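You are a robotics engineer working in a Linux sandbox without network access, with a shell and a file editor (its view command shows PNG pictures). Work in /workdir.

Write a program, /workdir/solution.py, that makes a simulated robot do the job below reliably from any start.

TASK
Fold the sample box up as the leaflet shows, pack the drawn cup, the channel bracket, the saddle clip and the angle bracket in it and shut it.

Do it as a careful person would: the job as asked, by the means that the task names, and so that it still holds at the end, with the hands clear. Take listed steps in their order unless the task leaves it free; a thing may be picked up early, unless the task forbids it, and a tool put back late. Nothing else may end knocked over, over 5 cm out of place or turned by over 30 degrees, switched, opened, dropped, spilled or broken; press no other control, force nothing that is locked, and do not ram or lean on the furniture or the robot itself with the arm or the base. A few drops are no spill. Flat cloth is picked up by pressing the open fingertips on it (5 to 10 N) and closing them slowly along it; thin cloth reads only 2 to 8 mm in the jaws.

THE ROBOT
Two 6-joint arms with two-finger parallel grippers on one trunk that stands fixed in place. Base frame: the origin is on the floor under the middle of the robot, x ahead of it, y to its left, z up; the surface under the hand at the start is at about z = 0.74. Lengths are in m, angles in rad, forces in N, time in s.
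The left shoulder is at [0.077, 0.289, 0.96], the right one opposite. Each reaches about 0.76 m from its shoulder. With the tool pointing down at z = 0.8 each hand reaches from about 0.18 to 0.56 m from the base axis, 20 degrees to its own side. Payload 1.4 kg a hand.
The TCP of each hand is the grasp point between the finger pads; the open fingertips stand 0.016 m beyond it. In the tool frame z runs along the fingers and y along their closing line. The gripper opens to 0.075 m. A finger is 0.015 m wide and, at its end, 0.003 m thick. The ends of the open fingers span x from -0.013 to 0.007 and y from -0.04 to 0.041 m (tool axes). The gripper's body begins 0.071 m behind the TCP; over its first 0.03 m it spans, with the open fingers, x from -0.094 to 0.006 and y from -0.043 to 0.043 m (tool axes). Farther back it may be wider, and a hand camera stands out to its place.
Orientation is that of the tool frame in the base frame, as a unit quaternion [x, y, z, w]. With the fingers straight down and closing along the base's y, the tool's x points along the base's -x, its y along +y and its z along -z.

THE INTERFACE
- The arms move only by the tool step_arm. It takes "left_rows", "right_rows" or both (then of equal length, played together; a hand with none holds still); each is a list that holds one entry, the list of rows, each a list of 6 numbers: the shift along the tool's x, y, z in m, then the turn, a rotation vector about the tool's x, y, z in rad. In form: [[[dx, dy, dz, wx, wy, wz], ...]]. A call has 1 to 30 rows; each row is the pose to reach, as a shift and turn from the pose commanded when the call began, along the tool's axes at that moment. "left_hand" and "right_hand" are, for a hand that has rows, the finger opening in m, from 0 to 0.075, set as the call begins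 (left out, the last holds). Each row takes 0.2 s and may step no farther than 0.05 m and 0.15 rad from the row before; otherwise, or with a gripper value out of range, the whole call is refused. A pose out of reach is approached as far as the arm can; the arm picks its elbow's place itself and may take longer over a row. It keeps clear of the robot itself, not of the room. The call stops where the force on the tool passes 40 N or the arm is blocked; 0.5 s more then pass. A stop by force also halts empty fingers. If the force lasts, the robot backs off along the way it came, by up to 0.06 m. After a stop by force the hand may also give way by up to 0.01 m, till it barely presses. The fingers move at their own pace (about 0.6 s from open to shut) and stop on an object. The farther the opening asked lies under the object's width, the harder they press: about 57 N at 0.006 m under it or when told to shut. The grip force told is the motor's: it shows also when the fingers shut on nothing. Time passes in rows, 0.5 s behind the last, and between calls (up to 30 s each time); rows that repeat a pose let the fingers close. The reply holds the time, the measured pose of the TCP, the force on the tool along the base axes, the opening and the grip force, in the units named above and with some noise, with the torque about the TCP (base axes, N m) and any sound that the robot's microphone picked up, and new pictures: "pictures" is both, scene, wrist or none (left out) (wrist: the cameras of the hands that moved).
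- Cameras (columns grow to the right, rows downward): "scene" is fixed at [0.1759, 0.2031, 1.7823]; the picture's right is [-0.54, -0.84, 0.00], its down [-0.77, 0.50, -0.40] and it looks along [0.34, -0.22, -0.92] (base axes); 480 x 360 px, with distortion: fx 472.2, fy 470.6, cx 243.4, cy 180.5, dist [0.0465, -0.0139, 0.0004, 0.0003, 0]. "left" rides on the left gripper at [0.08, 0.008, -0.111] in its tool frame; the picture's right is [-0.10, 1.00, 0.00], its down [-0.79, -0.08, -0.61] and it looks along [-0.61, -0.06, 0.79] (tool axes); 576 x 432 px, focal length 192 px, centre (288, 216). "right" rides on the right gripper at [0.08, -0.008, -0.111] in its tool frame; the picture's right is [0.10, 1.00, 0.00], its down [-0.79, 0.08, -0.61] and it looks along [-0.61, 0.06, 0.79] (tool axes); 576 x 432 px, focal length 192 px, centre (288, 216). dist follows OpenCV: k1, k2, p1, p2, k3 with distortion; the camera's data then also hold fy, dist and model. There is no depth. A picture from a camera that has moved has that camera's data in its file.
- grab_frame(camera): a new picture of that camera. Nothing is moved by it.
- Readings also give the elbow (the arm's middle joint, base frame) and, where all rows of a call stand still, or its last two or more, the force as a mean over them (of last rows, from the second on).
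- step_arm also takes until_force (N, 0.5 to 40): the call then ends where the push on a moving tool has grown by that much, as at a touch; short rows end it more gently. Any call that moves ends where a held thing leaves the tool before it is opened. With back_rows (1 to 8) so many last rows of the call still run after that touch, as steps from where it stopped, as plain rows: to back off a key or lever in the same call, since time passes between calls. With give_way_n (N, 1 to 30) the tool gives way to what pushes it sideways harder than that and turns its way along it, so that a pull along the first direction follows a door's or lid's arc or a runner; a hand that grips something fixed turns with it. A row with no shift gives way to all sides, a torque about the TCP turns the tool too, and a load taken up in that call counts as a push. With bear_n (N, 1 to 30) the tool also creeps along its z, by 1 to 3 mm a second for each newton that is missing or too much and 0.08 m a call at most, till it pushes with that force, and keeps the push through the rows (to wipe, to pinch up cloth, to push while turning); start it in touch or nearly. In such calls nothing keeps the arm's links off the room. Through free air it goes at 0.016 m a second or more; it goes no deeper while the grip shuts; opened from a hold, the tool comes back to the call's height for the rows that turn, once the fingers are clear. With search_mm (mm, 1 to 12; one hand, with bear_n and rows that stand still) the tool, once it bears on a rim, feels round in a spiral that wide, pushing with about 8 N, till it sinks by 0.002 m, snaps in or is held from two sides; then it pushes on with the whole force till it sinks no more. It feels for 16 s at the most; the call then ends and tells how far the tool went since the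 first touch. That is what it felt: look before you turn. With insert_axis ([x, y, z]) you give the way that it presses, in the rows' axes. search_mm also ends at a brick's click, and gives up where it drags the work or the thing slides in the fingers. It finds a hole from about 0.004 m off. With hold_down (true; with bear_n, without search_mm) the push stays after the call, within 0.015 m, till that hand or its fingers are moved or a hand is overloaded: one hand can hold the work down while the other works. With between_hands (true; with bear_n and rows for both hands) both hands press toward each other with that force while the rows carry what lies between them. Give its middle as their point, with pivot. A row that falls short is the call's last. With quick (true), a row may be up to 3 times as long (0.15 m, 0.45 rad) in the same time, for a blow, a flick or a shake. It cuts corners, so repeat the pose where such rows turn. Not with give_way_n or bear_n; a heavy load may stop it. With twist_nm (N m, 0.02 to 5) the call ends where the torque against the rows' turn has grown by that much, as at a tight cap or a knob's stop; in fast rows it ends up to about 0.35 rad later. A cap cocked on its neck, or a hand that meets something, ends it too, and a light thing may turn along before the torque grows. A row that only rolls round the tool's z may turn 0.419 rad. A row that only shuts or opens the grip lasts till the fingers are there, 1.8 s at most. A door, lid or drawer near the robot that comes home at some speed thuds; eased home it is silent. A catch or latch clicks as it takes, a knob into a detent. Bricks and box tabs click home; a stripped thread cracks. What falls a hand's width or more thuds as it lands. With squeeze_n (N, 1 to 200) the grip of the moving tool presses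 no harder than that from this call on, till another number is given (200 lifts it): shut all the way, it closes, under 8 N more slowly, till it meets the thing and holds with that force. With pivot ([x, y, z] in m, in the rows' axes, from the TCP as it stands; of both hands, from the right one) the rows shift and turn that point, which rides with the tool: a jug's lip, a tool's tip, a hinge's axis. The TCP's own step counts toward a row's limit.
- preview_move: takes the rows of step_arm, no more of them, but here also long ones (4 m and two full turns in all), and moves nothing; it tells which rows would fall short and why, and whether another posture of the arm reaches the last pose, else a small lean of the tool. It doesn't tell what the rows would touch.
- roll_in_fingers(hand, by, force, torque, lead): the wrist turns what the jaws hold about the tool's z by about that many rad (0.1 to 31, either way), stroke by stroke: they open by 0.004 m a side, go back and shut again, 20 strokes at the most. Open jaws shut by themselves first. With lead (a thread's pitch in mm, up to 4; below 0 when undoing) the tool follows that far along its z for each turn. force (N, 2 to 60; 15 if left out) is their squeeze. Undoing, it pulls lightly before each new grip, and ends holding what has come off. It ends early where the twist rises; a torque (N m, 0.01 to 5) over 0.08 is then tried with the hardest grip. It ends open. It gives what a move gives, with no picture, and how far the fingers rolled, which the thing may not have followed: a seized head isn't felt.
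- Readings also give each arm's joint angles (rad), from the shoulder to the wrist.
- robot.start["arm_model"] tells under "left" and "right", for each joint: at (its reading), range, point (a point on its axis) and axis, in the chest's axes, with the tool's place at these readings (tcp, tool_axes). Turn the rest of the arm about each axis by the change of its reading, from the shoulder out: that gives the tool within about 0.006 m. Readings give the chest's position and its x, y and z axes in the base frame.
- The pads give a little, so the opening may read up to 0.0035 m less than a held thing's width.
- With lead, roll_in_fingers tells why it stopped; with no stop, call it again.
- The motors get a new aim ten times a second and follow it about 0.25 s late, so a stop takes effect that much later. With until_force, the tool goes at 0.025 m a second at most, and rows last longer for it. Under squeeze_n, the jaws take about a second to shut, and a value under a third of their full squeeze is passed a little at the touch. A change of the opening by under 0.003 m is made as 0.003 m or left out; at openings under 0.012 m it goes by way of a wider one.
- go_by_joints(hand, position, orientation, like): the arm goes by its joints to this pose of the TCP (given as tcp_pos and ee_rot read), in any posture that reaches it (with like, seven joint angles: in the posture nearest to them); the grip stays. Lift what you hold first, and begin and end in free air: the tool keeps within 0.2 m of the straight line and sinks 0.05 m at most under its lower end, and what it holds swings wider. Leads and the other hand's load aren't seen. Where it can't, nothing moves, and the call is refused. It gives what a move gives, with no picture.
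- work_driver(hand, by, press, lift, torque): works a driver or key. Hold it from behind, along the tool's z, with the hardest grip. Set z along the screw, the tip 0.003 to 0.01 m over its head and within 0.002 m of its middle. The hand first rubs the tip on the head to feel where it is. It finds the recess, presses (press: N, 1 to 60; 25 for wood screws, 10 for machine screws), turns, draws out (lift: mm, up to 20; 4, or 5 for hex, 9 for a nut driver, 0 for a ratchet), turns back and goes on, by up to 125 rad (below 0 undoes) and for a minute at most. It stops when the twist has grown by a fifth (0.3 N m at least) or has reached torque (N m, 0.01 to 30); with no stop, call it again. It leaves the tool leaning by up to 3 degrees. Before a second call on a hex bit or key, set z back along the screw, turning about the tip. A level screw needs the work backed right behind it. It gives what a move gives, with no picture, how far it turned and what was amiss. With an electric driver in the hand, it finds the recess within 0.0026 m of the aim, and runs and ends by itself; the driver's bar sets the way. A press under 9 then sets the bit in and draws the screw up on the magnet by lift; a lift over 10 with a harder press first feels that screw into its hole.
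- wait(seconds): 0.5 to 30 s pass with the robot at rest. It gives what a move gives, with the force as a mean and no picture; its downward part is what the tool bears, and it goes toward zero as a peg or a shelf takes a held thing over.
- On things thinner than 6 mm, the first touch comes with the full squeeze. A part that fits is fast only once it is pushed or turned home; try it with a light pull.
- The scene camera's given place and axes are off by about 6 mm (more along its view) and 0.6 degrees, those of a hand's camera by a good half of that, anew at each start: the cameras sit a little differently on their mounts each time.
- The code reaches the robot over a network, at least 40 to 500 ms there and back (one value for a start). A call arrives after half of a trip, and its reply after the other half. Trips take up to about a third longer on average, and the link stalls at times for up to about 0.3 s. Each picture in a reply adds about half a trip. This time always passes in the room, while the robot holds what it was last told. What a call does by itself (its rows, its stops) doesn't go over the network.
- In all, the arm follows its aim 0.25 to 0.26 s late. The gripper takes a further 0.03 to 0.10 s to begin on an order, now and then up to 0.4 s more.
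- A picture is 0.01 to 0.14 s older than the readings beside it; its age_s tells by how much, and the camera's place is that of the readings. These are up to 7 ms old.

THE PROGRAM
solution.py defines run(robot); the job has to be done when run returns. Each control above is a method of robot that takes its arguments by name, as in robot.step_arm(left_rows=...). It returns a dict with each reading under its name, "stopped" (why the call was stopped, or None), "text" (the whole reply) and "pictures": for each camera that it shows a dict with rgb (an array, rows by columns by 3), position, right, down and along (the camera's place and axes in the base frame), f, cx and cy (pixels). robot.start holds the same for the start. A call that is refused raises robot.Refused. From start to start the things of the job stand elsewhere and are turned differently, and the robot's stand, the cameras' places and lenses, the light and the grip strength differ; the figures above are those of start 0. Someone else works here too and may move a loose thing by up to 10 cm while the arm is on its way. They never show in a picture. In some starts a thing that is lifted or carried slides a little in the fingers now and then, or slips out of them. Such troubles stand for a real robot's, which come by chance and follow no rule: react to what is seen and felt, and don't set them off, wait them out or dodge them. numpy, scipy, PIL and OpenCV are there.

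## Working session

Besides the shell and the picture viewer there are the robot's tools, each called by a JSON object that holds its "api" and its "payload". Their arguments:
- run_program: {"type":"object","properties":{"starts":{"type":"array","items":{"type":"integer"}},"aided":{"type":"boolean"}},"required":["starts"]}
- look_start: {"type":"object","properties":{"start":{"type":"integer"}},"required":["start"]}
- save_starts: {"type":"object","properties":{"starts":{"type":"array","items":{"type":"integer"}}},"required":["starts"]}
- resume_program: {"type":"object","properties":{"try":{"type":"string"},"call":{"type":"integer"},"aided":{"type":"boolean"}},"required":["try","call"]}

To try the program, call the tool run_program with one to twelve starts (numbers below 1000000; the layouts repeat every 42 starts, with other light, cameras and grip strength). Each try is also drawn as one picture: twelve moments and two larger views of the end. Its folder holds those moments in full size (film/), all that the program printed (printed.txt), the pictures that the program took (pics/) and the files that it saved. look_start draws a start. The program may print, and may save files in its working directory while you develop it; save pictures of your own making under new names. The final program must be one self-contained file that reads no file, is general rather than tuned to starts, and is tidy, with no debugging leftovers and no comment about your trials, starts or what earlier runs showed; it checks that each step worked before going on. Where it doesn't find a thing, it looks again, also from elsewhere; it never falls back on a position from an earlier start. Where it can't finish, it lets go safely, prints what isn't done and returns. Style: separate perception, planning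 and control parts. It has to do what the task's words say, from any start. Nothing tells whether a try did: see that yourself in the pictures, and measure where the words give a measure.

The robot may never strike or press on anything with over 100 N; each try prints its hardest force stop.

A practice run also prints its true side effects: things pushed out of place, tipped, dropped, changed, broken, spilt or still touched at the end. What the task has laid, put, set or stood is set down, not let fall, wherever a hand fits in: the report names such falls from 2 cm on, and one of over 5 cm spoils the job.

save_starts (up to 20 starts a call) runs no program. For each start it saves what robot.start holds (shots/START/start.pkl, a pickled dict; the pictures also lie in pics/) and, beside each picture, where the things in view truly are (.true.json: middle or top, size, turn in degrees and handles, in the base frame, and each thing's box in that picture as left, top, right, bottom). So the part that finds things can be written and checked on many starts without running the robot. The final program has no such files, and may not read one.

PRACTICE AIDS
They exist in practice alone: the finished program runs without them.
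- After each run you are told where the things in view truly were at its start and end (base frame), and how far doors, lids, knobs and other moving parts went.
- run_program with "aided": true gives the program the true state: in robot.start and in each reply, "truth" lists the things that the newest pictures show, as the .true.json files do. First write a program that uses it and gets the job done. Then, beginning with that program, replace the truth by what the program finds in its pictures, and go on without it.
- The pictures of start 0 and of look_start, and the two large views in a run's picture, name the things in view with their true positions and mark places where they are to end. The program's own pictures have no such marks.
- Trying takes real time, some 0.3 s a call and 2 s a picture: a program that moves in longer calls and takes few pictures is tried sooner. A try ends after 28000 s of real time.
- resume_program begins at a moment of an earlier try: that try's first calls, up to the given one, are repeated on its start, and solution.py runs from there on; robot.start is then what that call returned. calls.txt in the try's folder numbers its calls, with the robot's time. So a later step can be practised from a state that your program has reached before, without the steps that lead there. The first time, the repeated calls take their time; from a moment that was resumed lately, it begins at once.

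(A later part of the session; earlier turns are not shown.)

```bash
cd /workdir; python3 tmp/lg.py 054 r 359 373 "front wall" "wall top" "inner wall" | sed 's/\. */ /g; s/apart.*slack 0 [0-9][0-9] //'; python3 tmp/lg.py 054 r 391 397 "front wall" "wall top" "inner wall" | sed 's/\. */ /g; s/apart.*slack 0 [0-9][0-9] //';  grep -n "^def roll_over" -A26 dev/ops.py; python3 tmp/lg.py 054 r 136 153 "right side" "right front ear" | sed 's/\. */ /g; s/apart.*slack 0 [0-9][0-9] //'
```

```text
359 step 5 goal [  -5 -127 75 ] at [  -7 -126 73 ] F [0 0 0 ] ft [-2 1 2 ] rot [-0 0 -0 ] g36  52 4 32 7 15 8
360 step 10 goal [ -5 -55 66 ] at [ -6 -58 68 ] F [0 0 0 ] ft [-1 -2 2 ] rot [1 0 0 ] g36  90 7 45 0 19 6
361 step 2 goal [ -5 -83 57 ] at [ -7 -90 60 ] F [-0 1 -2 ] ft [-0 -3 3 ] rot [1 1 0 ] g36  91 0 59 1 25 3
362 step 2 goal [ -5 -83 49 ] at [ -7 -89 57 ] F [-0 1 -3 ] ft [-1 -4 7 ] rot [1 0 0 ] g36  91 0 60 3 30 5
363 step 2 goal [ -5 -83 41 ] at [ -7 -89 53 ] F [-0 1 -6 ] ft [-2 -5 13 ] rot [1 0 0 ] g36  91 0 55 8 46 9
364 step 2 goal [ -5 -83 33 ] at [ -7 -83 19 ] F [ -0 1 -10 ] ft [-2 -1 3 ] rot [0 0 0 ] g36  90 2 88 6 53 1
365 step 2 goal [ -5 -83 25 ] at [ -6 -82 20 ] F [-0 1 -4 ] ft [ 2 -1 3 ] rot [0 0 0 ] g36  90 2 88 6 52 9
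366 step 1 goal [ -5 -83 25 ] at [ -7 -81 20 ] F [-0 1 -2 ] ft [-0 -2 2 ] rot [0 0 0 ] g36  90 3 88 7 52 8
367 step 3 goal [ -5 -83 21 ] at [ -7 -82 18 ] F [-0 1 -0 ] ft [1 0 3 ] rot [-0 1 -0 ] g27  90 2 96 2 55 9
368 step 3 goal [ -5 -83 21 ] at [ -8 -81 19 ] F [-0 1 0 ] ft [ 2 -0 -1 ] rot [-1 1 0 ] g18  89 6 82 1 82 9
369 step 7 goal [ -5 -78 19 ] at [ -6 -79 21 ] F [0 0 0 ] ft [4 3 0 ] rot [-0 1 0 ] g8  90 0 68 8 111 2
370 step 8 goal [ -5 -78 19 ] at [ -7 -79 19 ] F [  0 0 -15 ] ft [ 3 2 14 ] rot [-0 1 -0 ] g8  90 0 68 8 111 2
371 step 6 goal [ -5 -78 19 ] at [ -6 -78 14 ] F [0 0 0 ] ft [ 1 2 -2 ] rot [-1 -0 -0 ] g31  88 6 71 8 92 2
372 step 3 goal [ -5 -78 89 ] at [ -6 -79 91 ] F [0 0 0 ] ft [ 0 -1 -2 ] rot [-0 0 0 ] g30  52 8 50 6 63 0
373 step 3 goal [ -8 -91 111 ] at [ -9 -90 111 ] F [0 0 0 ] ft [ 2 1 -1 ] rot [-0 0 -0 ] g30  52 8 50 6 63 0
391 step 5 goal [  -5 -105 77 ] at [  -6 -106 76 ] F [0 0 0 ] ft [-2 -1 2 ] rot [ 0 -0 0 ] g36  53 0 50 7 63 9
392 step 8 goal [ -5 -53 52 ] at [ -6 -64 59 ] F [0 0 0 ] ft [-3 -4 6 ] rot [2 0 0 ] g36  55 2 51 0 63 6
393 step 3 goal [ -5 -83 57 ] at [ -7 -83 56 ] F [ 0 1 -2 ] ft [-2 -1 0 ] rot [ 0 0 -0 ] g36  60 7 50 9 63 1
394 step 2 goal [ -5 -83 49 ] at [ -6 -82 55 ] F [ 0 1 -1 ] ft [ 2 -0 7 ] rot [-0 0 -0 ] g36  60 6 50 9 63 2
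395 step 2 goal [ -5 -83 41 ] at [ -7 -83 54 ] F [ 0 1 -4 ] ft [ 2 -1 12 ] rot [-0 0 -0 ] g36  60 4 51 2 63 2
396 step 2 goal [ -5 -83 33 ] at [ -6 -83 54 ] F [ 0 1 -8 ] ft [ 2 0 21 ] rot [-0 0 0 ] g36  60 3 51 8 63 2
397 step 3 goal [ -5 -83 25 ] at [-10 -85 55 ] F [  0 1 -16 ] ft [1 0 1 ] rot [ 0 1 -0 ] g36 STOP 54 9 53 3 63 6
103:def roll_over(g,h,c,al0,be0):
104-    gap=0.036; g.point(h,c.finger(gap,False)); d=24
105-    p=chain(c,al0,be0,d)+c.dir(al0+be0-90)*0.015
106-    g.move({h:[(p+UP*0.03,c.R(-12)),(p,c.R(-12))]},gaps={h:gap},squeeze_n=200,step=0.015)
107-    g.move({h:[(chain(c,al,be,d),c.R(-12)) for al,be in [(al0,be0),((al0+90)/2,be0+10),(90,max(be0+20,75))]]},step=0.008,pictures='wrist');g.show(h,'up',c.b.B)
108-    g.point(h,c.finger(gap,True)); F=2
109-    for z in (56,48,40,32,24,24):
110-        g.move({h:[(c.at(1.5,0,z),c.R(0),-UP*F-c.e*1.0)]},step=0.005,pictures='wrist');g.show(h,f'z{z} F{F:.1f}',c.b.B)
111-        F=np.clip(F+0.8*g.lack(h,-UP)[0],0,22)
112-    for gap in (0.026,0.016):
113-        g.pt[h]=c.finger(gap,True)
114-        g.move({h:[(c.at(1.5,0,20),c.R(0),-UP*F-c.e*1.0)]},gaps={h:gap},step=0.005,hold=2,pictures='wrist');g.show(h,f'gap F{F:.1f}',c.b.B)
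115-        F=np.clip(F+0.8*g.lack(h,-UP)[0],0,22)
116-    g.point(h,TIP); P=c.at(-3.4,0,18)
117-    g.move({h:[(P,c.R(0),-UP*F)]},gaps={h:0.0},hold=6,pictures='wrist');g.show(h,'pinch',c.b.B)
118-    g.move({h:[(P,c.R(0),-UP*15)]},hold=3,pictures='wrist');g.show(h,'down',c.b.B)
119-    g.move({h:[(P,c.R(0))]},gaps={h:0.03},hold=1)
120-    g.move({h:[(P+UP*0.07,c.R(0))]},pictures='wrist');g.show(h,'off',c.b.B)
121-def drag(g,b,t1,y1):
122-    RO={'left':frame([0.1,-0.3,-1],[-1,0,0]),'right':frame([0.1,0.3,-1],[-1,0,0])}
123-    at={'left':np.array([0,0.2,0.003]),'right':np.array([0,-0.05,0.003])}
124-    g.move({h:[(b.t+b.R@at[h]+[0,0,.04],RO[h])] for h in SIDE},gaps={h:0.0 for h in SIDE})
125-    g.move({h:[(b.t+b.R@at[h],RO[h]),(b.t+b.R@at[h],RO[h],[0,0,-4])] for h in SIDE},step=0.01,hold=1)
126-    P0={h:b.t+b.R@at[h] for h in SIDE}; d={h:t1+rz(y1)@at[h]-P0[h] for h in SIDE}
127-    g.move({h:[(P0[h],RO[h],unit(d[h])*2-UP*4),(P0[h]+d[h]*1.3,RO[h],unit(d[h])*2-UP*4),(P0[h]+d[h]*1.3,RO[h]),(P0[h]+d[h]*1.3+UP*0.08,RO[h])] for h in SIDE},step=0.02,pictures='wrist');g.show('left','dragged')
128-    if DRY: g.truth['sample box']['centre']=t1; g.truth['sample box']['yaw']=y1
129-    b.update()
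136 step 2 goal [ 66 -55 37 ] at [ 72 -57 38 ] F [-4 -0 -3 ] ft [ 7 -1 1 ] rot [1 0 0 ] g59  107 4 0 1
137 step 1 goal [ 63 -55 35 ] at [ 68 -57 37 ] F [-5 0 -3 ] ft [9 1 2 ] rot [1 0 0 ] g59  112 2 0 1
138 step 1 goal [ 60 -55 33 ] at [ 64 -57 35 ] F [-7 -0 -4 ] ft [ 8 -2 4 ] rot [1 0 0 ] g60  117 4 0 1
139 step 1 goal [ 57 -55 30 ] at [ 61 -57 34 ] F [-7 0 -6 ] ft [ 8 -3 4 ] rot [1 0 0 ] g60  120 3 0 1
140 step 1 goal [ 55 -55 27 ] at [ 57 -57 32 ] F [-8 0 -8 ] ft [10 -1 8 ] rot [1 1 0 ] g60  123 2 0 1
141 step 1 goal [ 53 -55 25 ] at [ 54 -59 30 ] F [ -8 0 -10 ] ft [10 -1 11 ] rot [1 1 1 ] g60  126 0 0 1
142 step 1 goal [ 53 -55 25 ] at [ 54 -59 30 ] F [ -8 -0 -12 ] ft [10 -1 15 ] rot [1 1 0 ] g60  127 0 0 1
143 step 1 goal [ 53 -55 25 ] at [ 54 -59 29 ] F [ -7 0 -13 ] ft [ 6 -1 14 ] rot [1 1 0 ] g60  127 3 0 1
144 step 1 goal [ 53 -55 25 ] at [ 54 -59 29 ] F [ -7 -0 -14 ] ft [ 8 -3 15 ] rot [1 1 0 ] g60  128 0 0 1
145 step 1 goal [ 53 -55 25 ] at [ 54 -59 29 ] F [ -6 0 -14 ] ft [ 8 -2 15 ] rot [1 1 0 ] g59  128 2 0 1
146 step 1 goal [ 53 -55 25 ] at [ 55 -58 29 ] F [ -6 -0 -15 ] ft [ 5 -2 14 ] rot [1 1 0 ] g59  128 4 0 1
147 step 1 goal [ 53 -55 25 ] at [ 54 -59 29 ] F [ -6 0 -15 ] ft [ 5 -2 14 ] rot [1 1 0 ] g59  128 5 0 1
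148 step 1 goal [ 53 -55 25 ] at [ 54 -59 28 ] F [ -5 -0 -15 ] ft [ 5 -0 14 ] rot [1 1 0 ] g59  128 8 0 1
149 step 1 goal [ 53 -55 25 ] at [ 56 -58 28 ] F [ -5 -0 -15 ] ft [ 4 -1 15 ] rot [1 1 0 ] g59  129 0 0 1
150 step 1 goal [ 53 -55 25 ] at [ 54 -58 28 ] F [ -5 -0 -15 ] ft [ 5 -1 14 ] rot [1 1 0 ] g59  129 1 0 1
151 step 1 goal [ 53 -55 25 ] at [ 55 -59 28 ] F [ -5 -0 -15 ] ft [ 5 -1 15 ] rot [1 1 0 ] g59  129 3 0 1
152 step 1 goal [ 53 -55 25 ] at [ 56 -58 28 ] F [ -5 -0 -15 ] ft [ 5 -1 14 ] rot [1 1 0 ] g59  129 5 0 1
153 step 12 goal [109 -55 38 ] at [108 -55 37 ] F [0 0 0 ] ft [-5 -1 -0 ] rot [-0 0 -0 ] g59  76 2 0 1
```

```bash
cd /workdir; ls; wc -l src/*.py; cat mk.sh; cat dev/layer.py
```

```text
dev
mk.sh
pics
runs
shots
solution.py
src
start0
tmp
    66 src/s0_head.py
   102 src/s1_arm.py
   153 src/s2_box.py
    69 src/s2b_parts.py
   123 src/s3_view.py
   164 src/s4_boxfit.py
   136 src/s5_partfind.py
    36 src/s6_eyes.py
   165 src/s7_control.py
   229 src/s8_plan.py
   372 src/s9a_moves.py
   433 src/s9b_job.py
  2048 total
# mk.sh [stop_step|-] [run step]  : builds the development solution.py, optionally resuming RUN at STEP
cd /workdir; cat src/s*.py dev/layer.py > solution.py
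if [ -n "$1" ] && [ "$1" != "-" ]; then echo "STOP_AT = $1" >> solution.py; fi
if [ -n "$2" ]; then python3 - $2 $3 <<'P'
import sys,glob,pickle,zlib,base64
d=sorted(glob.glob(f'/workdir/runs/{sys.argv[1]}*'))[-1]; k=int(sys.argv[2]); n,st=pickle.load(open(d+'/log.pkl','rb'))[1]['states'][k]
open('/workdir/solution.py','a').write('RESUME = %r\n'%base64.b64encode(zlib.compress(pickle.dumps((k,n,st),2))).decode()); print('resume',d.split('/')[-1],'call',n)
P
fi
python3 -c "exec(open('/workdir/solution.py').read())"


# ---------------------------------------------------------------- development layer
import pickle, base64, traceback, time, zlib
np.set_printoptions(precision=3, suppress=True, linewidth=200)
TRUTH, DUMP, NOTES, LOG, COUNT = {}, {}, [], [], {'scene': 0, 'left': 0, 'right': 0}
RESUME = None; CLOCK = [0]; CALL0 = [0]; STOP_AT = None; JOB = [None]
def note(*a):
    NOTES.append(f"[{len(LOG) + CALL0[0]} t{CLOCK[0]:.0f}] " + ' '.join(f'{x:.3g}' if isinstance(x, float) else str(x) for x in a))
_print = print
def print(*a): note('PRINT', *a); _print(*a)
def absorb(r):
    CLOCK[0] = r.get('clock', CLOCK[0])
    for t in r.get('truth') or []: TRUTH[t['name']] = dict(t, call=len(LOG))
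class Recorder:
    def __init__(s, robot): s._r = robot; s.start = robot.start; s.Refused = robot.Refused; absorb(robot.start)
    def __getattr__(s, name):
        f = getattr(s._r, name)
        def call(**kw):
            try: r = f(**kw)
            except s.Refused as e: note('REFUSED', name, str(e)[:200]); raise
            small = {k: v for k, v in r.items() if k != 'pictures'}
            small['pictures'] = {c: {k: v for k, v in p.items() if k != 'rgb'} for c, p in (r.get('pictures') or {}).items()}
            for c in small['pictures']: COUNT[c] += 1; small['pictures'][c]['index'] = COUNT[c]
            if JOB[0]: small['arms'] = {a.hand: (a.goal, a.point, a.joint_error(a.joints)) for a in JOB[0].arms}
            LOG.append((name, kw, small)); absorb(r)
            for l in r['text'].split('\n'):
                if l != 'taken' and (not l.startswith(('left', 'right', 'chest', 'clock', 'stops so', 'truth')) or 'reach' in l or 'short' in l): note('   >', l[:170])
            return r
        return call
_view = Eyes.view
def view(self, camera):
    v = _view(self, camera); v.index = COUNT[camera]; DUMP.setdefault('views', {})[camera, v.index] = (len(LOG), v.joints, self.tints[camera], {h: (a.balls().astype('f4')) for h, a in self.rig.arms.items()}, v.drift); SEEN.append((camera, v.index)); return v
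Eyes.view = view; SEEN = []
def plain(o):
    if isinstance(o, dict): return {k: plain(v) for k, v in o.items() if k not in ('frames', 'shape', 'rig')}
    if isinstance(o, (list, tuple)): return type(o)(plain(v) for v in o)
    if hasattr(o, '__dict__'): return {'__class__': type(o).__name__, **plain(o.__dict__)}
    return o
def true_name(n, mirror):
    n = {'front': 'front wall', 'rim': 'wall top', 'inner': 'inner wall', 'back': 'back wall', 'flap': 'lid flap'}.get(n, n).replace('wing', 'lid wing')
    return 'sample box ' + n.replace('near', 'left' if mirror > 0 else 'right').replace('far', 'right' if mirror > 0 else 'left')
def true_pose():
    T = TRUTH.get('sample box')
    return (np.array(T['centre']), wrap(rad(T['yaw']), np.pi), T['tilt']) if T else None
def gauge():
    return DUMP.get('gauge')
def from_truth(p):
    c, yaw, g = gauge(); return g + rz(yaw) @ ((np.array(p) - c) * [1, 1, 0])
TOLD = {}
_look = Job.look
def look(self, arm, *searches):
    n0 = len(SEEN); before = self.box; t0 = time.process_time(); QUAL.clear()
    try: _look(self, arm, *searches)
    finally:
        b = self.box; loose = {n for r in searches for ns in r for n in ns}; out = []
        for n, a in b.folds.items():
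            t = TRUTH.get(true_name(n, b.mirror), {}); tv = t.get('now') if t.get('call', -99) >= len(LOG) - 3 else None
            if n in loose or abs(a - TOLD.get(n, 0)) > 4 or (tv is not None and abs(tv - a) > 5):
                out.append(''.join(w[0] for w in n.split()) + (n[1] if ' ' not in n else '') + f'={a:.0f}' + (f'({tv:.0f})' if tv is not None else '')); TOLD[n] = a
        e = ''
        if true_pose() and gauge():
            p, yaw, tilt = true_pose(); d = (b.middle - from_truth(p)) * 1000; e = f"err {d[0]:.0f},{d[1]:.0f},{np.degrees(wrap(b.yaw - yaw - gauge()[1], np.pi)):.0f}" + (f' TILT{tilt}' if tilt else '')
        note('look', ','.join(f'{c[0]}{i}' for c, i in SEEN[n0:]), 'q' + '/'.join(f'{q:.2f}:{a:.0f}' for q, a in QUAL), f'at {b.middle[0] * 1000:.0f},{b.middle[1] * 1000:.0f},{np.degrees(b.yaw):.0f}', e, f'w{abs(arm.wobble).max() * 1000:.0f}', *out)
        DUMP.setdefault('looks', []).append((len(LOG), SEEN[n0:], plain(before), searches, plain(b)))
Job.look = look; QUAL = []
_bq = box_quality
def box_quality(*a): r = _bq(*a); QUAL.append(r); return r
_np = Job.note_parts
def note_parts(self, views, near=None):
    r = _np(self, views, near); note('parts', ','.join(f'{v.camera[0]}{v.index}' for v in views), *[part_note(self.room.parts[n]) for n in r])
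    DUMP.setdefault('partlooks', []).append((len(LOG), [(v.camera, v.index) for v in views], near, plain(self.box))); return r
Job.note_parts = note_parts
def part_note(P):
    t = TRUTH.get(P.name); s = f"{P.name[:3]} {P.match:.2f} {P.middle[0] * 1000:.0f},{P.middle[1] * 1000:.0f}"
    if t and gauge(): s += f" ({np.linalg.norm((P.middle - from_truth(t['centre']))[:2]) * 1000:.0f}mm {np.degrees(wrap(P.yaw - rad(t['yaw']) - gauge()[1], P.shape.period)):.0f}d" + (f" TILT{t['tilt']}" if t.get('tilt') else '') + ')'
    return s
_survey = Job.survey
def survey(self):
    _survey(self); b = self.box
    if true_pose(): p, yaw, _ = true_pose(); DUMP['gauge'] = (p, wrap(b.yaw - yaw, np.pi), b.middle)
    DUMP['cal'] = self.calibration.values.copy(); DUMP['table'] = plain(self.room.table); DUMP['box0'] = plain(b)
    note('survey', 'mirror', b.mirror, f'at {b.middle[0] * 1000:.0f},{b.middle[1] * 1000:.0f},{np.degrees(b.yaw):.0f}', 'edge', self.room.table.limits[0], 'leaflet', self.room.table.tall[:, 0].min(), *[part_note(P) for P in self.room.parts.values()])
Job.survey = survey
def traced(name, obj=None):
    f = getattr(obj, name) if obj else globals()[name]
    def g(*a, **k):
        note(name, *[round(x) if isinstance(x, float) else x for x in a if isinstance(x, (int, float, str))], *[f"{x.arm.hand[0]} {x.part.name[:3]} w{x.width * 1000:.0f} tilt{np.degrees(np.arccos(-x.axes[2, 2])):.0f}" for x in a if isinstance(x, Grip)])
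        r = f(*a, **k)
        if name == 'stroke': NOTES[-1] += f' -> {r}'
        if name == 'take': note('   took', r, round(a[0].arm.opening * 1000, 1))
        return r
    setattr(obj, name, g) if obj else globals().__setitem__(name, g)
for n in 'drag slide stroke push_over turn_ear roll_over press_rim lift_by_wing sweep ease_back straddle tuck_in take set_down'.split(): traced(n)
traced('begin', FrontLift); traced('crease_rim', FrontLift); traced('let_go', Job); traced('locate', Job); traced('search_parts', Job)
def state(job):
    return dict(cal=job.calibration.values.copy(), arms={a.hand: plain(a.__dict__) for a in job.arms}, reading={k: v for k, v in job.rig.reading.items() if k not in ('pictures', 'truth')}, clicks=job.rig.clicks,
                tints=dict(job.eyes.tints), room=plain(job.room), holds=dict(job.holds), gauge=gauge())
def restore(job, st):
    job.calibration.values[:] = st['cal']; job.rig.reading = dict(st['reading']); job.rig.clicks = st['clicks']; job.eyes.tints = st['tints']; job.eyes.samples = {}; job.holds = st['holds']; DUMP['gauge'] = st['gauge']
    for a in job.arms: a.__dict__.update(st['arms'][a.hand])
    r = st['room']; b = r['box']; job.room.box = Box(b['middle'], b['yaw'], b['mirror'], b['folds']); t = Table.__new__(Table); t.__dict__.update({k: v for k, v in r['table'].items() if k != '__class__'}); job.room.table = t
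    job.room.parts = {n: Part(n, p['middle'], p['yaw'], p['match']) for n, p in r['parts'].items()}
    DUMP['cal'] = st['cal']; DUMP['table'] = r['table']
TRIES = {}; MAX_TRIES = 2
class Enough(BaseException): pass
_attempt = Job.attempt
def attempt(self, title, step):
    k = [t for t, _ in self.steps()].index(title)
    if RESUME and k < RESUME[0]: return True
    DUMP.setdefault('states', {})[k] = (len(LOG) + CALL0[0], state(self))
    if k == STOP_AT: raise Enough
    note(f'=== {k}', title)
    def counted():
        TRIES[k] = TRIES.get(k, 0) + 1
        if TRIES[k] > MAX_TRIES: raise Enough
        step()
    return _attempt(self, title, counted)
Job.attempt = attempt
def run(robot):
    global RESUME
    t0 = time.process_time()
    try:
        rec = Recorder(robot)
        if RESUME:
            RESUME = pickle.loads(zlib.decompress(base64.b64decode(RESUME))); CALL0[0] = RESUME[1]; rec.start = {**RESUME[2]['reading'], 'pictures': {}}
        job = JOB[0] = Job(rec)
        if RESUME: restore(job, RESUME[2])
        job.work()
    except Enough: pass
    except Exception: note(traceback.format_exc()); _print(traceback.format_exc()[-300:])
    finally:
        note('cpu', round(time.process_time() - t0))
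        open('notes.txt', 'w').write('\n'.join(NOTES) + '\n'); pickle.dump((LOG, plain(DUMP)), open('log.pkl', 'wb'))
```

```bash
cd /workdir; cat src/s0_head.py src/s1_arm.py src/s2_box.py
```

```text
"""Folds the sample box, packs the four sheet-metal parts in it and shuts it.

Models      the arm, the hand, the box and the parts as plain geometry
Perception  finds table, box and parts in the pictures, and calibrates the arms on the flat blank
Control     moves the soft arms to poses and pushes with set forces
Planning    chooses places, grips and paths
Job         the steps, each of which looks, acts and checks

Lengths are in m and angles in rad, except that places on the box are in mm and its folds in degrees.
"""
import itertools
from functools import cached_property

import cv2
import numpy as np
from scipy.spatial.transform import Rotation

TABLE = 0.74
UP = np.array([0.0, 0.0, 1.0])
rad = np.radians


class Trouble(Exception):
    """A step did not come out as it should."""


def unit(v):
    return np.asarray(v, float) / np.linalg.norm(v)


def rotation(vector):
    return cv2.Rodrigues(np.asarray(vector, float))[0]


def turn_between(R0, R1):
    """Rotation vector, in the axes of R0, that leads to R1."""
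    return Rotation.from_matrix(R0.T @ R1).as_rotvec()


def rx(a):
    return rotation((a, 0, 0))


def ry(a):
    return rotation((0, a, 0))


def rz(a):
    return rotation((0, 0, a))


def frame(z, x):
    """Tool axes with the fingers along z and the camera's side as near to x as can be."""
    z = unit(z)
    x = unit(np.asarray(x, float) - z * np.dot(x, z))
    return np.column_stack([x, np.cross(z, x), z])


def heading(a):
    return np.array([np.cos(a), np.sin(a), 0.0])


def wrap(a, period=2 * np.pi):
    return (a + period / 2) % period - period / 2


# ======================================================================================== models: arm and hand

SIDE = {'left': 1, 'right': -1}
JOINT_LOW = np.array([-2.583, -1.536, 0.035, -1.536, 0.035, -2.059])
JOINT_HIGH = np.array([3.019, 2.059, 3.054, 1.536, 3.107, 2.059])
UPPER_ARM = 0.264
FOREARM = np.array([0.245, 0.0, 0.06])
WRIST = 0.074
HAND = np.array([0.044, 0.0, 0.1663])
TIP = np.array([0.0, 0.0, 0.016])
DOWN = frame((0, 0, -1), (-1, 0, 0))
FULL_GAP = 0.075


def shoulder(hand):
    return np.array([0.06, 0.3 * SIDE[hand], 0.96])


def ball_row(a, b, count, radius):
    return [(*p, radius) for p in np.linspace(a, b, count)]


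PALM_BALLS = np.array(ball_row((-0.044, 0, -0.182), (-0.044, 0, -0.11), 4, 0.032)
                      + [(x, y, -0.09, 0.018) for x in (-0.08, -0.056, -0.032, -0.008) for y in (-0.03, 0, 0.03)])
CAMERA_BALLS = np.array(ball_row((-0.005, 0, -0.138), (0.065, 0, -0.135), 5, 0.01) + [(0.09, 0, -0.133, 0.024)])
FINGER_BALLS = np.array([(-2, 1.5, -2, 2.5), (3, 1.5, -2, 2.5), (2, 2, -10, 4), (-7, 2, -10, 4), (0, 3, -20, 6), (-13, 3, -20, 6),
                         (-2, 6, -35, 8), (-15, 6, -35, 8), (-26, 4, -35, 7), (-4, 9, -52, 11), (-23, 9, -52, 11), (-42, 7, -52, 9),
                         (-7, 14, -71, 15), (-32, 14, -71, 15), (-57, 12, -71, 13), (-80, 10, -76, 12)]) / 1000


def hand_balls(tips, R, gap):
    """Spheres (x, y, z, radius) that cover a gripper whose fingertips are at tips; those of its camera come last."""
    finger = FINGER_BALLS + (0, gap / 2, 0, 0)
    balls = np.vstack([finger, finger * (1, -1, 1, 1), PALM_BALLS, CAMERA_BALLS])
    return np.c_[tips + balls[:, :3] @ R.T, balls[:, 3]]


def balls_apart(a, b):
    return (np.linalg.norm(a[:, None, :3] - b[None, :, :3], axis=2) - a[:, None, 3] - b[None, :, 3]).min()


def trunk_gap(balls):
    """Room between the spheres and the shelf that carries the arms."""
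    outside = np.maximum(abs(balls[:, :3] - (0.03, 0, 0.868)) - (0.13, 0.48, 0.025), 0)
    return (np.linalg.norm(outside, axis=1) - balls[:, 3]).min()


class Posture:
    """An arm at given joint angles: the TCP's pose p, R and each joint's pivot and axis."""

    def __init__(self, hand, q):
        s = SIDE[hand]
        turned = rz(-s * q[0])
        upper = turned @ ry(q[1])
        self.fore = upper @ ry(q[2] - np.pi / 2)
        self.wrist = self.fore @ ry(q[3] - np.pi / 2)
        leant = self.wrist @ rx(s * (q[4] - np.pi / 2))
        first = shoulder(hand) + 0.02 * turned[:, 0]
        elbow = first + UPPER_ARM * upper[:, 2]
        wrist = elbow + self.fore @ FOREARM
        cross = wrist - WRIST * self.wrist[:, 2]
        self.R = leant @ rz(s * q[5]) @ DOWN
        self.p = cross + self.R @ HAND
        self.pivots = np.array([shoulder(hand), first, elbow, wrist, cross, cross])
        self.axes = np.array([-s * UP, *[turned[:, 1]] * 3, s * self.wrist[:, 0], s * leant[:, 2]])

    def jacobian(self, place):
        """How a place that rides on the tool shifts, and the tool turns, with each joint."""
        return np.vstack([np.cross(self.axes, place - self.pivots).T, self.axes.T])

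    def weight_torque(self):
        torque = np.zeros(6)
        for mass, place, joints in ((1.225, self.pivots[2], 2), (0.725, self.pivots[3], 3), (0.635, self.pivots[4], 4),
                                    (0.7, self.p + self.R @ (-0.04, 0, -0.09), 6)):
            torque[:joints] -= 9.81 * mass * self.jacobian(place)[2, :joints]
        return torque

    def balls(self, gap):
        """Spheres that cover the arm from the elbow on."""
        _, _, elbow, wrist, cross, _ = self.pivots
        links = (ball_row(elbow + self.fore @ (0.02, 0, 0.06), wrist, 7, 0.04)
                 + ball_row(wrist - 0.012 * self.axes[3], wrist + 0.012 * self.axes[3], 2, 0.04)
                 + ball_row(wrist + self.wrist @ (0.045, 0, -0.03), cross + 0.062 * self.wrist[:, 0], 3, 0.036))
        return np.vstack([links, hand_balls(self.p + self.R @ TIP, self.R, gap)])


def joints_for(hand, p, R):
    """Joint angles for a pose of the TCP, and the slack (rad) that is left to the nearest limit: below 0 if out of reach."""
    s = SIDE[hand]
    cross = p - R @ HAND - shoulder(hand)
    yaw = np.arctan2(cross[1], cross[0])
    M = rz(-yaw) @ R @ DOWN.T
    lean, pitch, roll = np.arcsin(np.clip(-M[1, 2], -1, 1)), np.arctan2(M[0, 2], M[2, 2]), np.arctan2(M[1, 0], M[1, 1])
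    out, up = np.hypot(*cross[:2]) - 0.02 + WRIST * np.sin(pitch), cross[2] + WRIST * np.cos(pitch)
    span, fore = np.hypot(out, up), np.linalg.norm(FOREARM)
    bend = np.arccos(np.clip((span ** 2 - UPPER_ARM ** 2 - fore ** 2) / (2 * UPPER_ARM * fore), -1, 1))
    q1 = np.arctan2(out, up) - np.arctan2(fore * np.sin(bend), UPPER_ARM + fore * np.cos(bend))
    q2 = bend + np.arctan2(FOREARM[2], FOREARM[0])
    q = np.array([-s * yaw, q1, q2, pitch + np.pi - q1 - q2, s * lean + np.pi / 2, s * roll])
    return q, min((q - JOINT_LOW).min(), (JOINT_HIGH - q).min(), 10 * (UPPER_ARM + fore - span))


# ======================================================================================== models: box
# The box's axes: x leads away from the robot, y from the front wall to the lid, z up. With the lid on the robot's right they are mirrored.

CARD = 0.003
ENDS = {'near': -1, 'far': 1}


def cut_blank():
    """name: (parent, a point of the crease, its axis, outline counter-clockwise) for each panel of the flat blank."""
    def both_halves(*half):
        return [*half, *[(-x, y) for x, y in half[::-1]]]

    panels = {'base': (None, (0, 0), (0, 0), both_halves((86.6, -81.6), (86.6, 81.6))),
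              'front': ('base', (0, -81.6), (-1, 0), both_halves((86.6, -132.6), (86.6, -81.6))),
              'rim': ('front', (0, -132.6), (-1, 0), both_halves((83.4, -139.4), (83.4, -132.6))),
              'inner': ('rim', (0, -139.4), (-1, 0), both_halves((80.3, -186), (83.3, -139.4))),
              'back': ('base', (0, 81.6), (1, 0), both_halves((86.6, 81.6), (86.6, 132.7))),
              'lid': ('back', (0, 132.7), (1, 0), both_halves((82.1, 132.7), (82.1, 285.7))),
              'flap': ('lid', (0, 285.7), (1, 0), both_halves((77, 285.7), (65, 328.5)))}
    for end, s in ENDS.items():
        def half(*points):
            return [(s * x, y) for x, y in points][::s]

        side = end + ' side'
        panels[side] = ('base', (s * 86.6, 0), (0, -s), half((86.6, -78.2), (137.6, -78.2), (137.6, 78.2), (86.6, 78.2)))
        panels[end + ' front ear'] = (side, (0, -78.2), (-1, 0), half((89.6, -136.5), (125.5, -136.5), (135.5, -117), (135.5, -78.2), (89.6, -78.2)))
        panels[end + ' back ear'] = (side, (0, 78.2), (1, 0), half((89.6, 78.2), (135.5, 78.2), (135.5, 116), (125.5, 135.5), (89.6, 135.5)))
        panels[end + ' wing'] = ('lid', (s * 82.1, 0), (0, -s),
                                 half((82.1, 139.5), (90, 140.5), (100, 147), (110, 159), (125, 186), (125, 263), (82.1, 279.5)))
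    return panels


class Panel:
    def __init__(self, name, parent, pivot, axis, outline):
        self.name, self.parent = name, parent
        self.pivot, self.axis = np.array([*pivot, 0]) / 1000, np.array([*axis, 0.0])
        self.outline = np.array(outline, float) / 1000
        sides = np.roll(self.outline, -1, 0) - self.outline
        outward = np.c_[sides[:, 1], -sides[:, 0]] / np.linalg.norm(sides, axis=1)[:, None]
        self.normals = np.vstack([np.c_[outward, np.zeros(len(sides))], UP, -UP])
        self.limits = np.r_[(outward * self.outline).sum(1), CARD / 2, CARD / 2]

    def outside(self, points):
        """How far points, in the flat blank, lie outside the panel."""
        beyond = points @ self.normals.T - self.limits
        return np.hypot(np.maximum(beyond[:, :-2].max(1), 0), np.maximum(beyond[:, -2:].max(1), 0))


PANELS = [Panel(name, *entry) for name, entry in cut_blank().items()]
NUMBER = {panel.name: i for i, panel in enumerate(PANELS)}


def carried_by(name):
    """Which panels turn with this panel's crease."""
    carried = np.zeros(len(PANELS), bool)
    for i, panel in enumerate(PANELS):
        carried[i] = panel.name == name or (panel.parent is not None and carried[NUMBER[panel.parent]])
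    return carried


CARRIED = np.array([carried_by(panel.name) for panel in PANELS])


def sample_edges(step=0.005):
    """Points along all panel edges: place, outward way, panel, and whether the card is cut there rather than creased."""
    rows = []
    for i, panel in enumerate(PANELS):
        joined = [other for other in PANELS if other.parent == panel.name or other.name == panel.parent]
        for a, b, outward in zip(panel.outline, np.roll(panel.outline, -1, 0), panel.normals):
            count = max(1, int(np.linalg.norm(b - a) / step))
            for share in (np.arange(count) + 0.5) / count:
                place = np.r_[a + (b - a) * share, 0]
                on_tab = panel.name == 'inner' and place[1] < -0.185 and 0.031 < abs(place[0]) < 0.064
                creased = any(other.outside((place + 0.001 * outward)[None])[0] == 0 for other in joined)
                rows.append((place + 0.0033 * on_tab * outward, outward, i, not creased))
    return [np.array(column) for column in zip(*rows)]


def sample_faces(step=0.008):
    grid = np.array([(x, y, 0) for x in np.arange(-0.14, 0.14, step) for y in np.arange(-0.19, 0.33, step)])
    within = np.array([panel.outside(grid) == 0 for panel in PANELS])
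    return grid[within.any(0)], within.argmax(0)[within.any(0)]


EDGE_PLACE, EDGE_OUTWARD, EDGE_PANEL, EDGE_CUT = sample_edges()
FACE_PLACE, FACE_PANEL = sample_faces()


class Box:
    """The box as it stands: the middle of its base, its yaw, the side of its lid (1 left, -1 right) and its folds."""

    def __init__(self, middle, yaw, mirror, folds=None):
        self.middle, self.yaw, self.mirror = np.array([middle[0], middle[1], TABLE]), yaw, mirror
        self.folds = dict(folds or {panel.name: 0.0 for panel in PANELS})

    def changed(self, middle=None, yaw=None, folds=None):
        return Box(self.middle if middle is None else middle, self.yaw if yaw is None else yaw, self.mirror, {**self.folds, **(folds or {})})

    def towards(self, goal, share):
        return self.changed(self.middle + (goal.middle - self.middle) * share, self.yaw + (goal.yaw - self.yaw) * share)

    @property
    def axes(self):
        return rz(self.yaw) * (1, self.mirror, 1)

    def at(self, x, y, z):
        return self.middle + self.way(x, y, z) / 1000

    def way(self, x, y, z):
        return self.axes @ (x, y, z)

    def tool(self, z, x):
        return frame(self.way(*z), self.way(*x))

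    def local(self, place):
        return (place - self.middle) @ self.axes * 1000

    @cached_property
    def frames(self):
        """For each panel the matrix and shift that take it from the flat blank to its place in the room."""
        turns, shifts = [self.axes], [self.at(0, 0, 1.5)]
        for panel in PANELS[1:]:
            parent = NUMBER[panel.parent]
            turns.append(turns[parent] @ rotation(panel.axis * rad(self.folds[panel.name])))
            shifts.append(shifts[parent] + (turns[parent] - turns[-1]) @ panel.pivot)
        return np.array(turns), np.array(shifts)

    def faces(self):
        turns, shifts = self.frames
        return np.einsum('nij,nj->ni', turns[FACE_PANEL], FACE_PLACE) + shifts[FACE_PANEL]

    def gap_to(self, balls):
        """The room between spheres and the panels round the base."""
        gaps = [(panel.outside((balls[:, :3] - shift) @ turn) - balls[:, 3]).min() for panel, turn, shift in zip(PANELS, *self.frames)]
        return min(gaps[1:])

    def holds(self, part):
        x, y, _ = self.local(part.middle)
        return abs(x) < 80 and abs(y) < 75 and self.folds['front'] > 70

    def first_hit(self, eye, rays):
        """For each ray the distance, in ray lengths, and the number of the first panel that it meets (-1 for none)."""
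        depth, which = np.full(len(rays), np.inf), np.full(len(rays), -1)
        for i, (panel, turn, shift) in enumerate(zip(PANELS, *self.frames)):
            normals = panel.normals @ turn.T
            slope = normals @ rays.T + 1e-12
            crossing = (panel.limits - normals @ (eye - shift))[:, None] / slope
            enter, leave = np.where(slope < 0, crossing, -np.inf).max(0), np.where(slope > 0, crossing, np.inf).min(0)
            hit = (0 < enter) & (enter < leave) & (enter < depth)
            depth[hit], which[hit] = enter[hit], i
        return depth, which
```

```bash
cd /workdir; cat src/s7_control.py
```

```text
# ======================================================================================== control

JOINT_LAG = np.array([0.004, 0.013, 0.010, 0.009, 0.008, 0.007])
JOINT_STIFFNESS = np.array([80.0, 80, 80, 10, 10, 10])
COMMAND_LOW, COMMAND_HIGH = np.maximum(JOINT_LOW + 0.01, (-9, -9, 0.38, -9, -9, -9)), JOINT_HIGH - 0.01
NO_FORCE = np.zeros(3)


class Stopped(Trouble):
    """The robot ended a move before its last row."""


class Rig:
    """Both arms and the newest readings."""

    def __init__(self, robot, calibration):
        self.robot, self.calibration, self.reading = robot, calibration, robot.start
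        self.arms, self.clicks = {hand: Arm(self, hand) for hand in SIDE}, 0

    def call(self, control, **arguments):
        reply = getattr(self.robot, control)(**arguments)
        self.clicks += str(reply.get('heard')).count('click')
        self.reading = {**self.reading, **reply}
        for hand, arm in self.arms.items():
            arm.adrift |= hand + ' hand out of reach' in reply['text']
        return self.reading

    def wait(self, seconds):
        self.call('wait', seconds=seconds)

    def move(self, ways, step=0.035, turn=0.11, gaps=None, hold=0, **options):
        """Moves arms together through their waypoints, {arm: [(place, axes) or (place, axes, force), ...]}."""
        paths = {arm: arm.path(way, step, turn) for arm, way in ways.items()}
        length = max(map(len, paths.values())) + hold
        rows = {arm: [arm.command] for arm in paths}
        for i in range(length):
            aims = {arm: arm.aim(*path[min(i, len(path) - 1)]) for arm, path in paths.items()}
            strides = {arm: (p - rows[arm][-1][0], turn_between(rows[arm][-1][1], R)) for arm, (p, R) in aims.items()}
            pieces = 1 + int(max(max(np.linalg.norm(shift) / 0.048, np.linalg.norm(spin) / 0.14) for shift, spin in strides.values()))
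            for arm, (shift, spin) in strides.items():
                p, R = rows[arm][-1]
                rows[arm] += [(p + shift * k / pieces, R @ rotation(spin * k / pieces)) for k in range(1, pieces + 1)]
        for arm, gap in (gaps or {}).items():
            options[arm.hand + '_hand'] = float(gap)
        for first in range(1, len(rows[next(iter(rows))]), 20):
            for arm, poses in rows.items():
                p0, R0 = arm.command
                options[arm.hand + '_rows'] = [[np.r_[(p - p0) @ R0, turn_between(R0, R)].tolist() for p, R in poses[first:first + 20]]]
                arm.command = poses[first:first + 20][-1]
            if self.call('step_arm', **options)['stopped']:
                for arm in self.arms.values():
                    arm.take_reading()
                raise Stopped(self.reading['stopped'])
            options = {name: value for name, value in options.items() if not name.endswith('_hand')}


class Arm:
    """One soft arm. Its goal is the place of a chosen point of the hand, the tool's axes and the force to push with there.

    The commands lead the goal by the joints' friction and by what the joints give under that force.
    """

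    def __init__(self, rig, hand):
        self.rig, self.hand, self.point = rig, hand, TIP
        self.wobble = np.zeros(6)
        self.take_reading()

    def take_reading(self):
        reading = self.rig.reading
        self.command = np.array(reading[self.hand + '_tcp_pos']), Rotation.from_quat(reading[self.hand + '_ee_rot']).as_matrix()
        self.drift, self.trim, self.adrift = np.zeros(6), np.zeros(6), True
        self.goal, self.q_goal = (*self.pose(), NO_FORCE), self.joints

    @property
    def other(self):
        return next(arm for arm in self.rig.arms.values() if arm is not self)

    @property
    def joints(self):
        return np.delete(self.rig.reading[self.hand + '_joint angles'], 2)

    @property
    def opening(self):
        return self.rig.reading[self.hand + '_finger_gap']

    def joint_error(self, q):
        return self.rig.calibration.joint_error(self.hand, q, self.drift) + self.wobble

    def posture(self):
        return Posture(self.hand, self.joints + self.joint_error(self.joints))

    def pose(self):
        posture = self.posture()
        return posture.p + posture.R @ self.point, posture.R

    def balls(self):
        return self.posture().balls(self.opening)

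    def slack(self, p, R):
        """How far (rad) the joints stay from their limits with the chosen point at p."""
        q, slack = joints_for(self.hand, p - R @ self.point, R)
        q = q - self.joint_error(q)
        return min(slack, (q - COMMAND_LOW).min(), (COMMAND_HIGH - q).min())

    def use_point(self, point):
        p, R, force = self.goal
        self.goal, self.point = (p + R @ (point - self.point), R, force), np.asarray(point, float)

    def path(self, way, step, turn):
        path = [self.goal]
        for p, R, *push in way:
            (p0, R0, force0), force = path[-1], np.asarray(push[0], float) if push else NO_FORCE
            spin = turn_between(R0, R)
            count = 1 + int(0.999 * max(np.linalg.norm(p - p0) / step, np.linalg.norm(spin) / turn, np.linalg.norm(force - force0) / 3))
            path += [(p0 + (p - p0) * k, R0 @ rotation(spin * k), force0 + (force - force0) * k) for k in np.arange(1, count + 1) / count]
        return path[1:]

    def aim(self, p, R, force):
        """Takes this as the goal and gives the pose to command for it."""
        q = joints_for(self.hand, p - R @ self.point, R)[0]
        give = Posture(self.hand, q).jacobian(p)[:3].T @ force / JOINT_STIFFNESS
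        self.drift = np.clip(self.drift + (q - self.joint_error(q) - self.q_goal) / 0.003, -1, 1)
        q = np.clip(q - self.joint_error(q), COMMAND_LOW, COMMAND_HIGH)
        self.goal, self.q_goal = (p, R, force), q
        command = Posture(self.hand, np.clip(q + JOINT_LAG * self.drift + self.trim + give, COMMAND_LOW, COMMAND_HIGH))
        return command.p, command.R

    def move(self, *way, gap=None, **options):
        self.rig.move({self: way or [self.goal]}, gaps=None if gap is None else {self: gap}, **options)

    def rise(self, height, **options):
        """Stops pushing, then goes straight up."""
        p, R, _ = self.goal
        self.move((p, R), (p + UP * height, R), **options)

    def settle(self):
        """In free air: works off what friction has left of the way to the goal."""
        for _ in range(3):
            if np.linalg.norm(self.pose()[0] - self.goal[0]) < 0.0012:
                break
            miss = self.q_goal - self.joints
            clear = abs(miss) > 0.0012
            self.trim = self.trim + np.where(clear & (miss * self.drift > 0) & (abs(self.drift) > 0.9), miss, 0)
            self.drift = np.where(clear, np.sign(miss), self.drift)
            self.move()
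        self.trim = self.trim * 0.5

    def lack(self, *ways):
        """The further force along each of these ways that would bring the chosen point to its goal."""
        place, ways = self.pose()[0], np.array(ways)
        jacobian = ways @ self.posture().jacobian(place)[:3]
        return np.linalg.solve(jacobian / JOINT_STIFFNESS @ jacobian.T, ways @ (self.goal[0] - place))

    def anchor(self):
        """In free air: after rows that fell short, commands a pose outright, so that the next rows start from a known one."""
        p, R = self.command
        self.trim = np.zeros(6)
        if self.adrift:
            try:
                self.rig.call('go_by_joints', hand=self.hand, position=p.tolist(), orientation=Rotation.from_matrix(R).as_quat().tolist())
                self.adrift = False
            except self.rig.robot.Refused:
                pass
```

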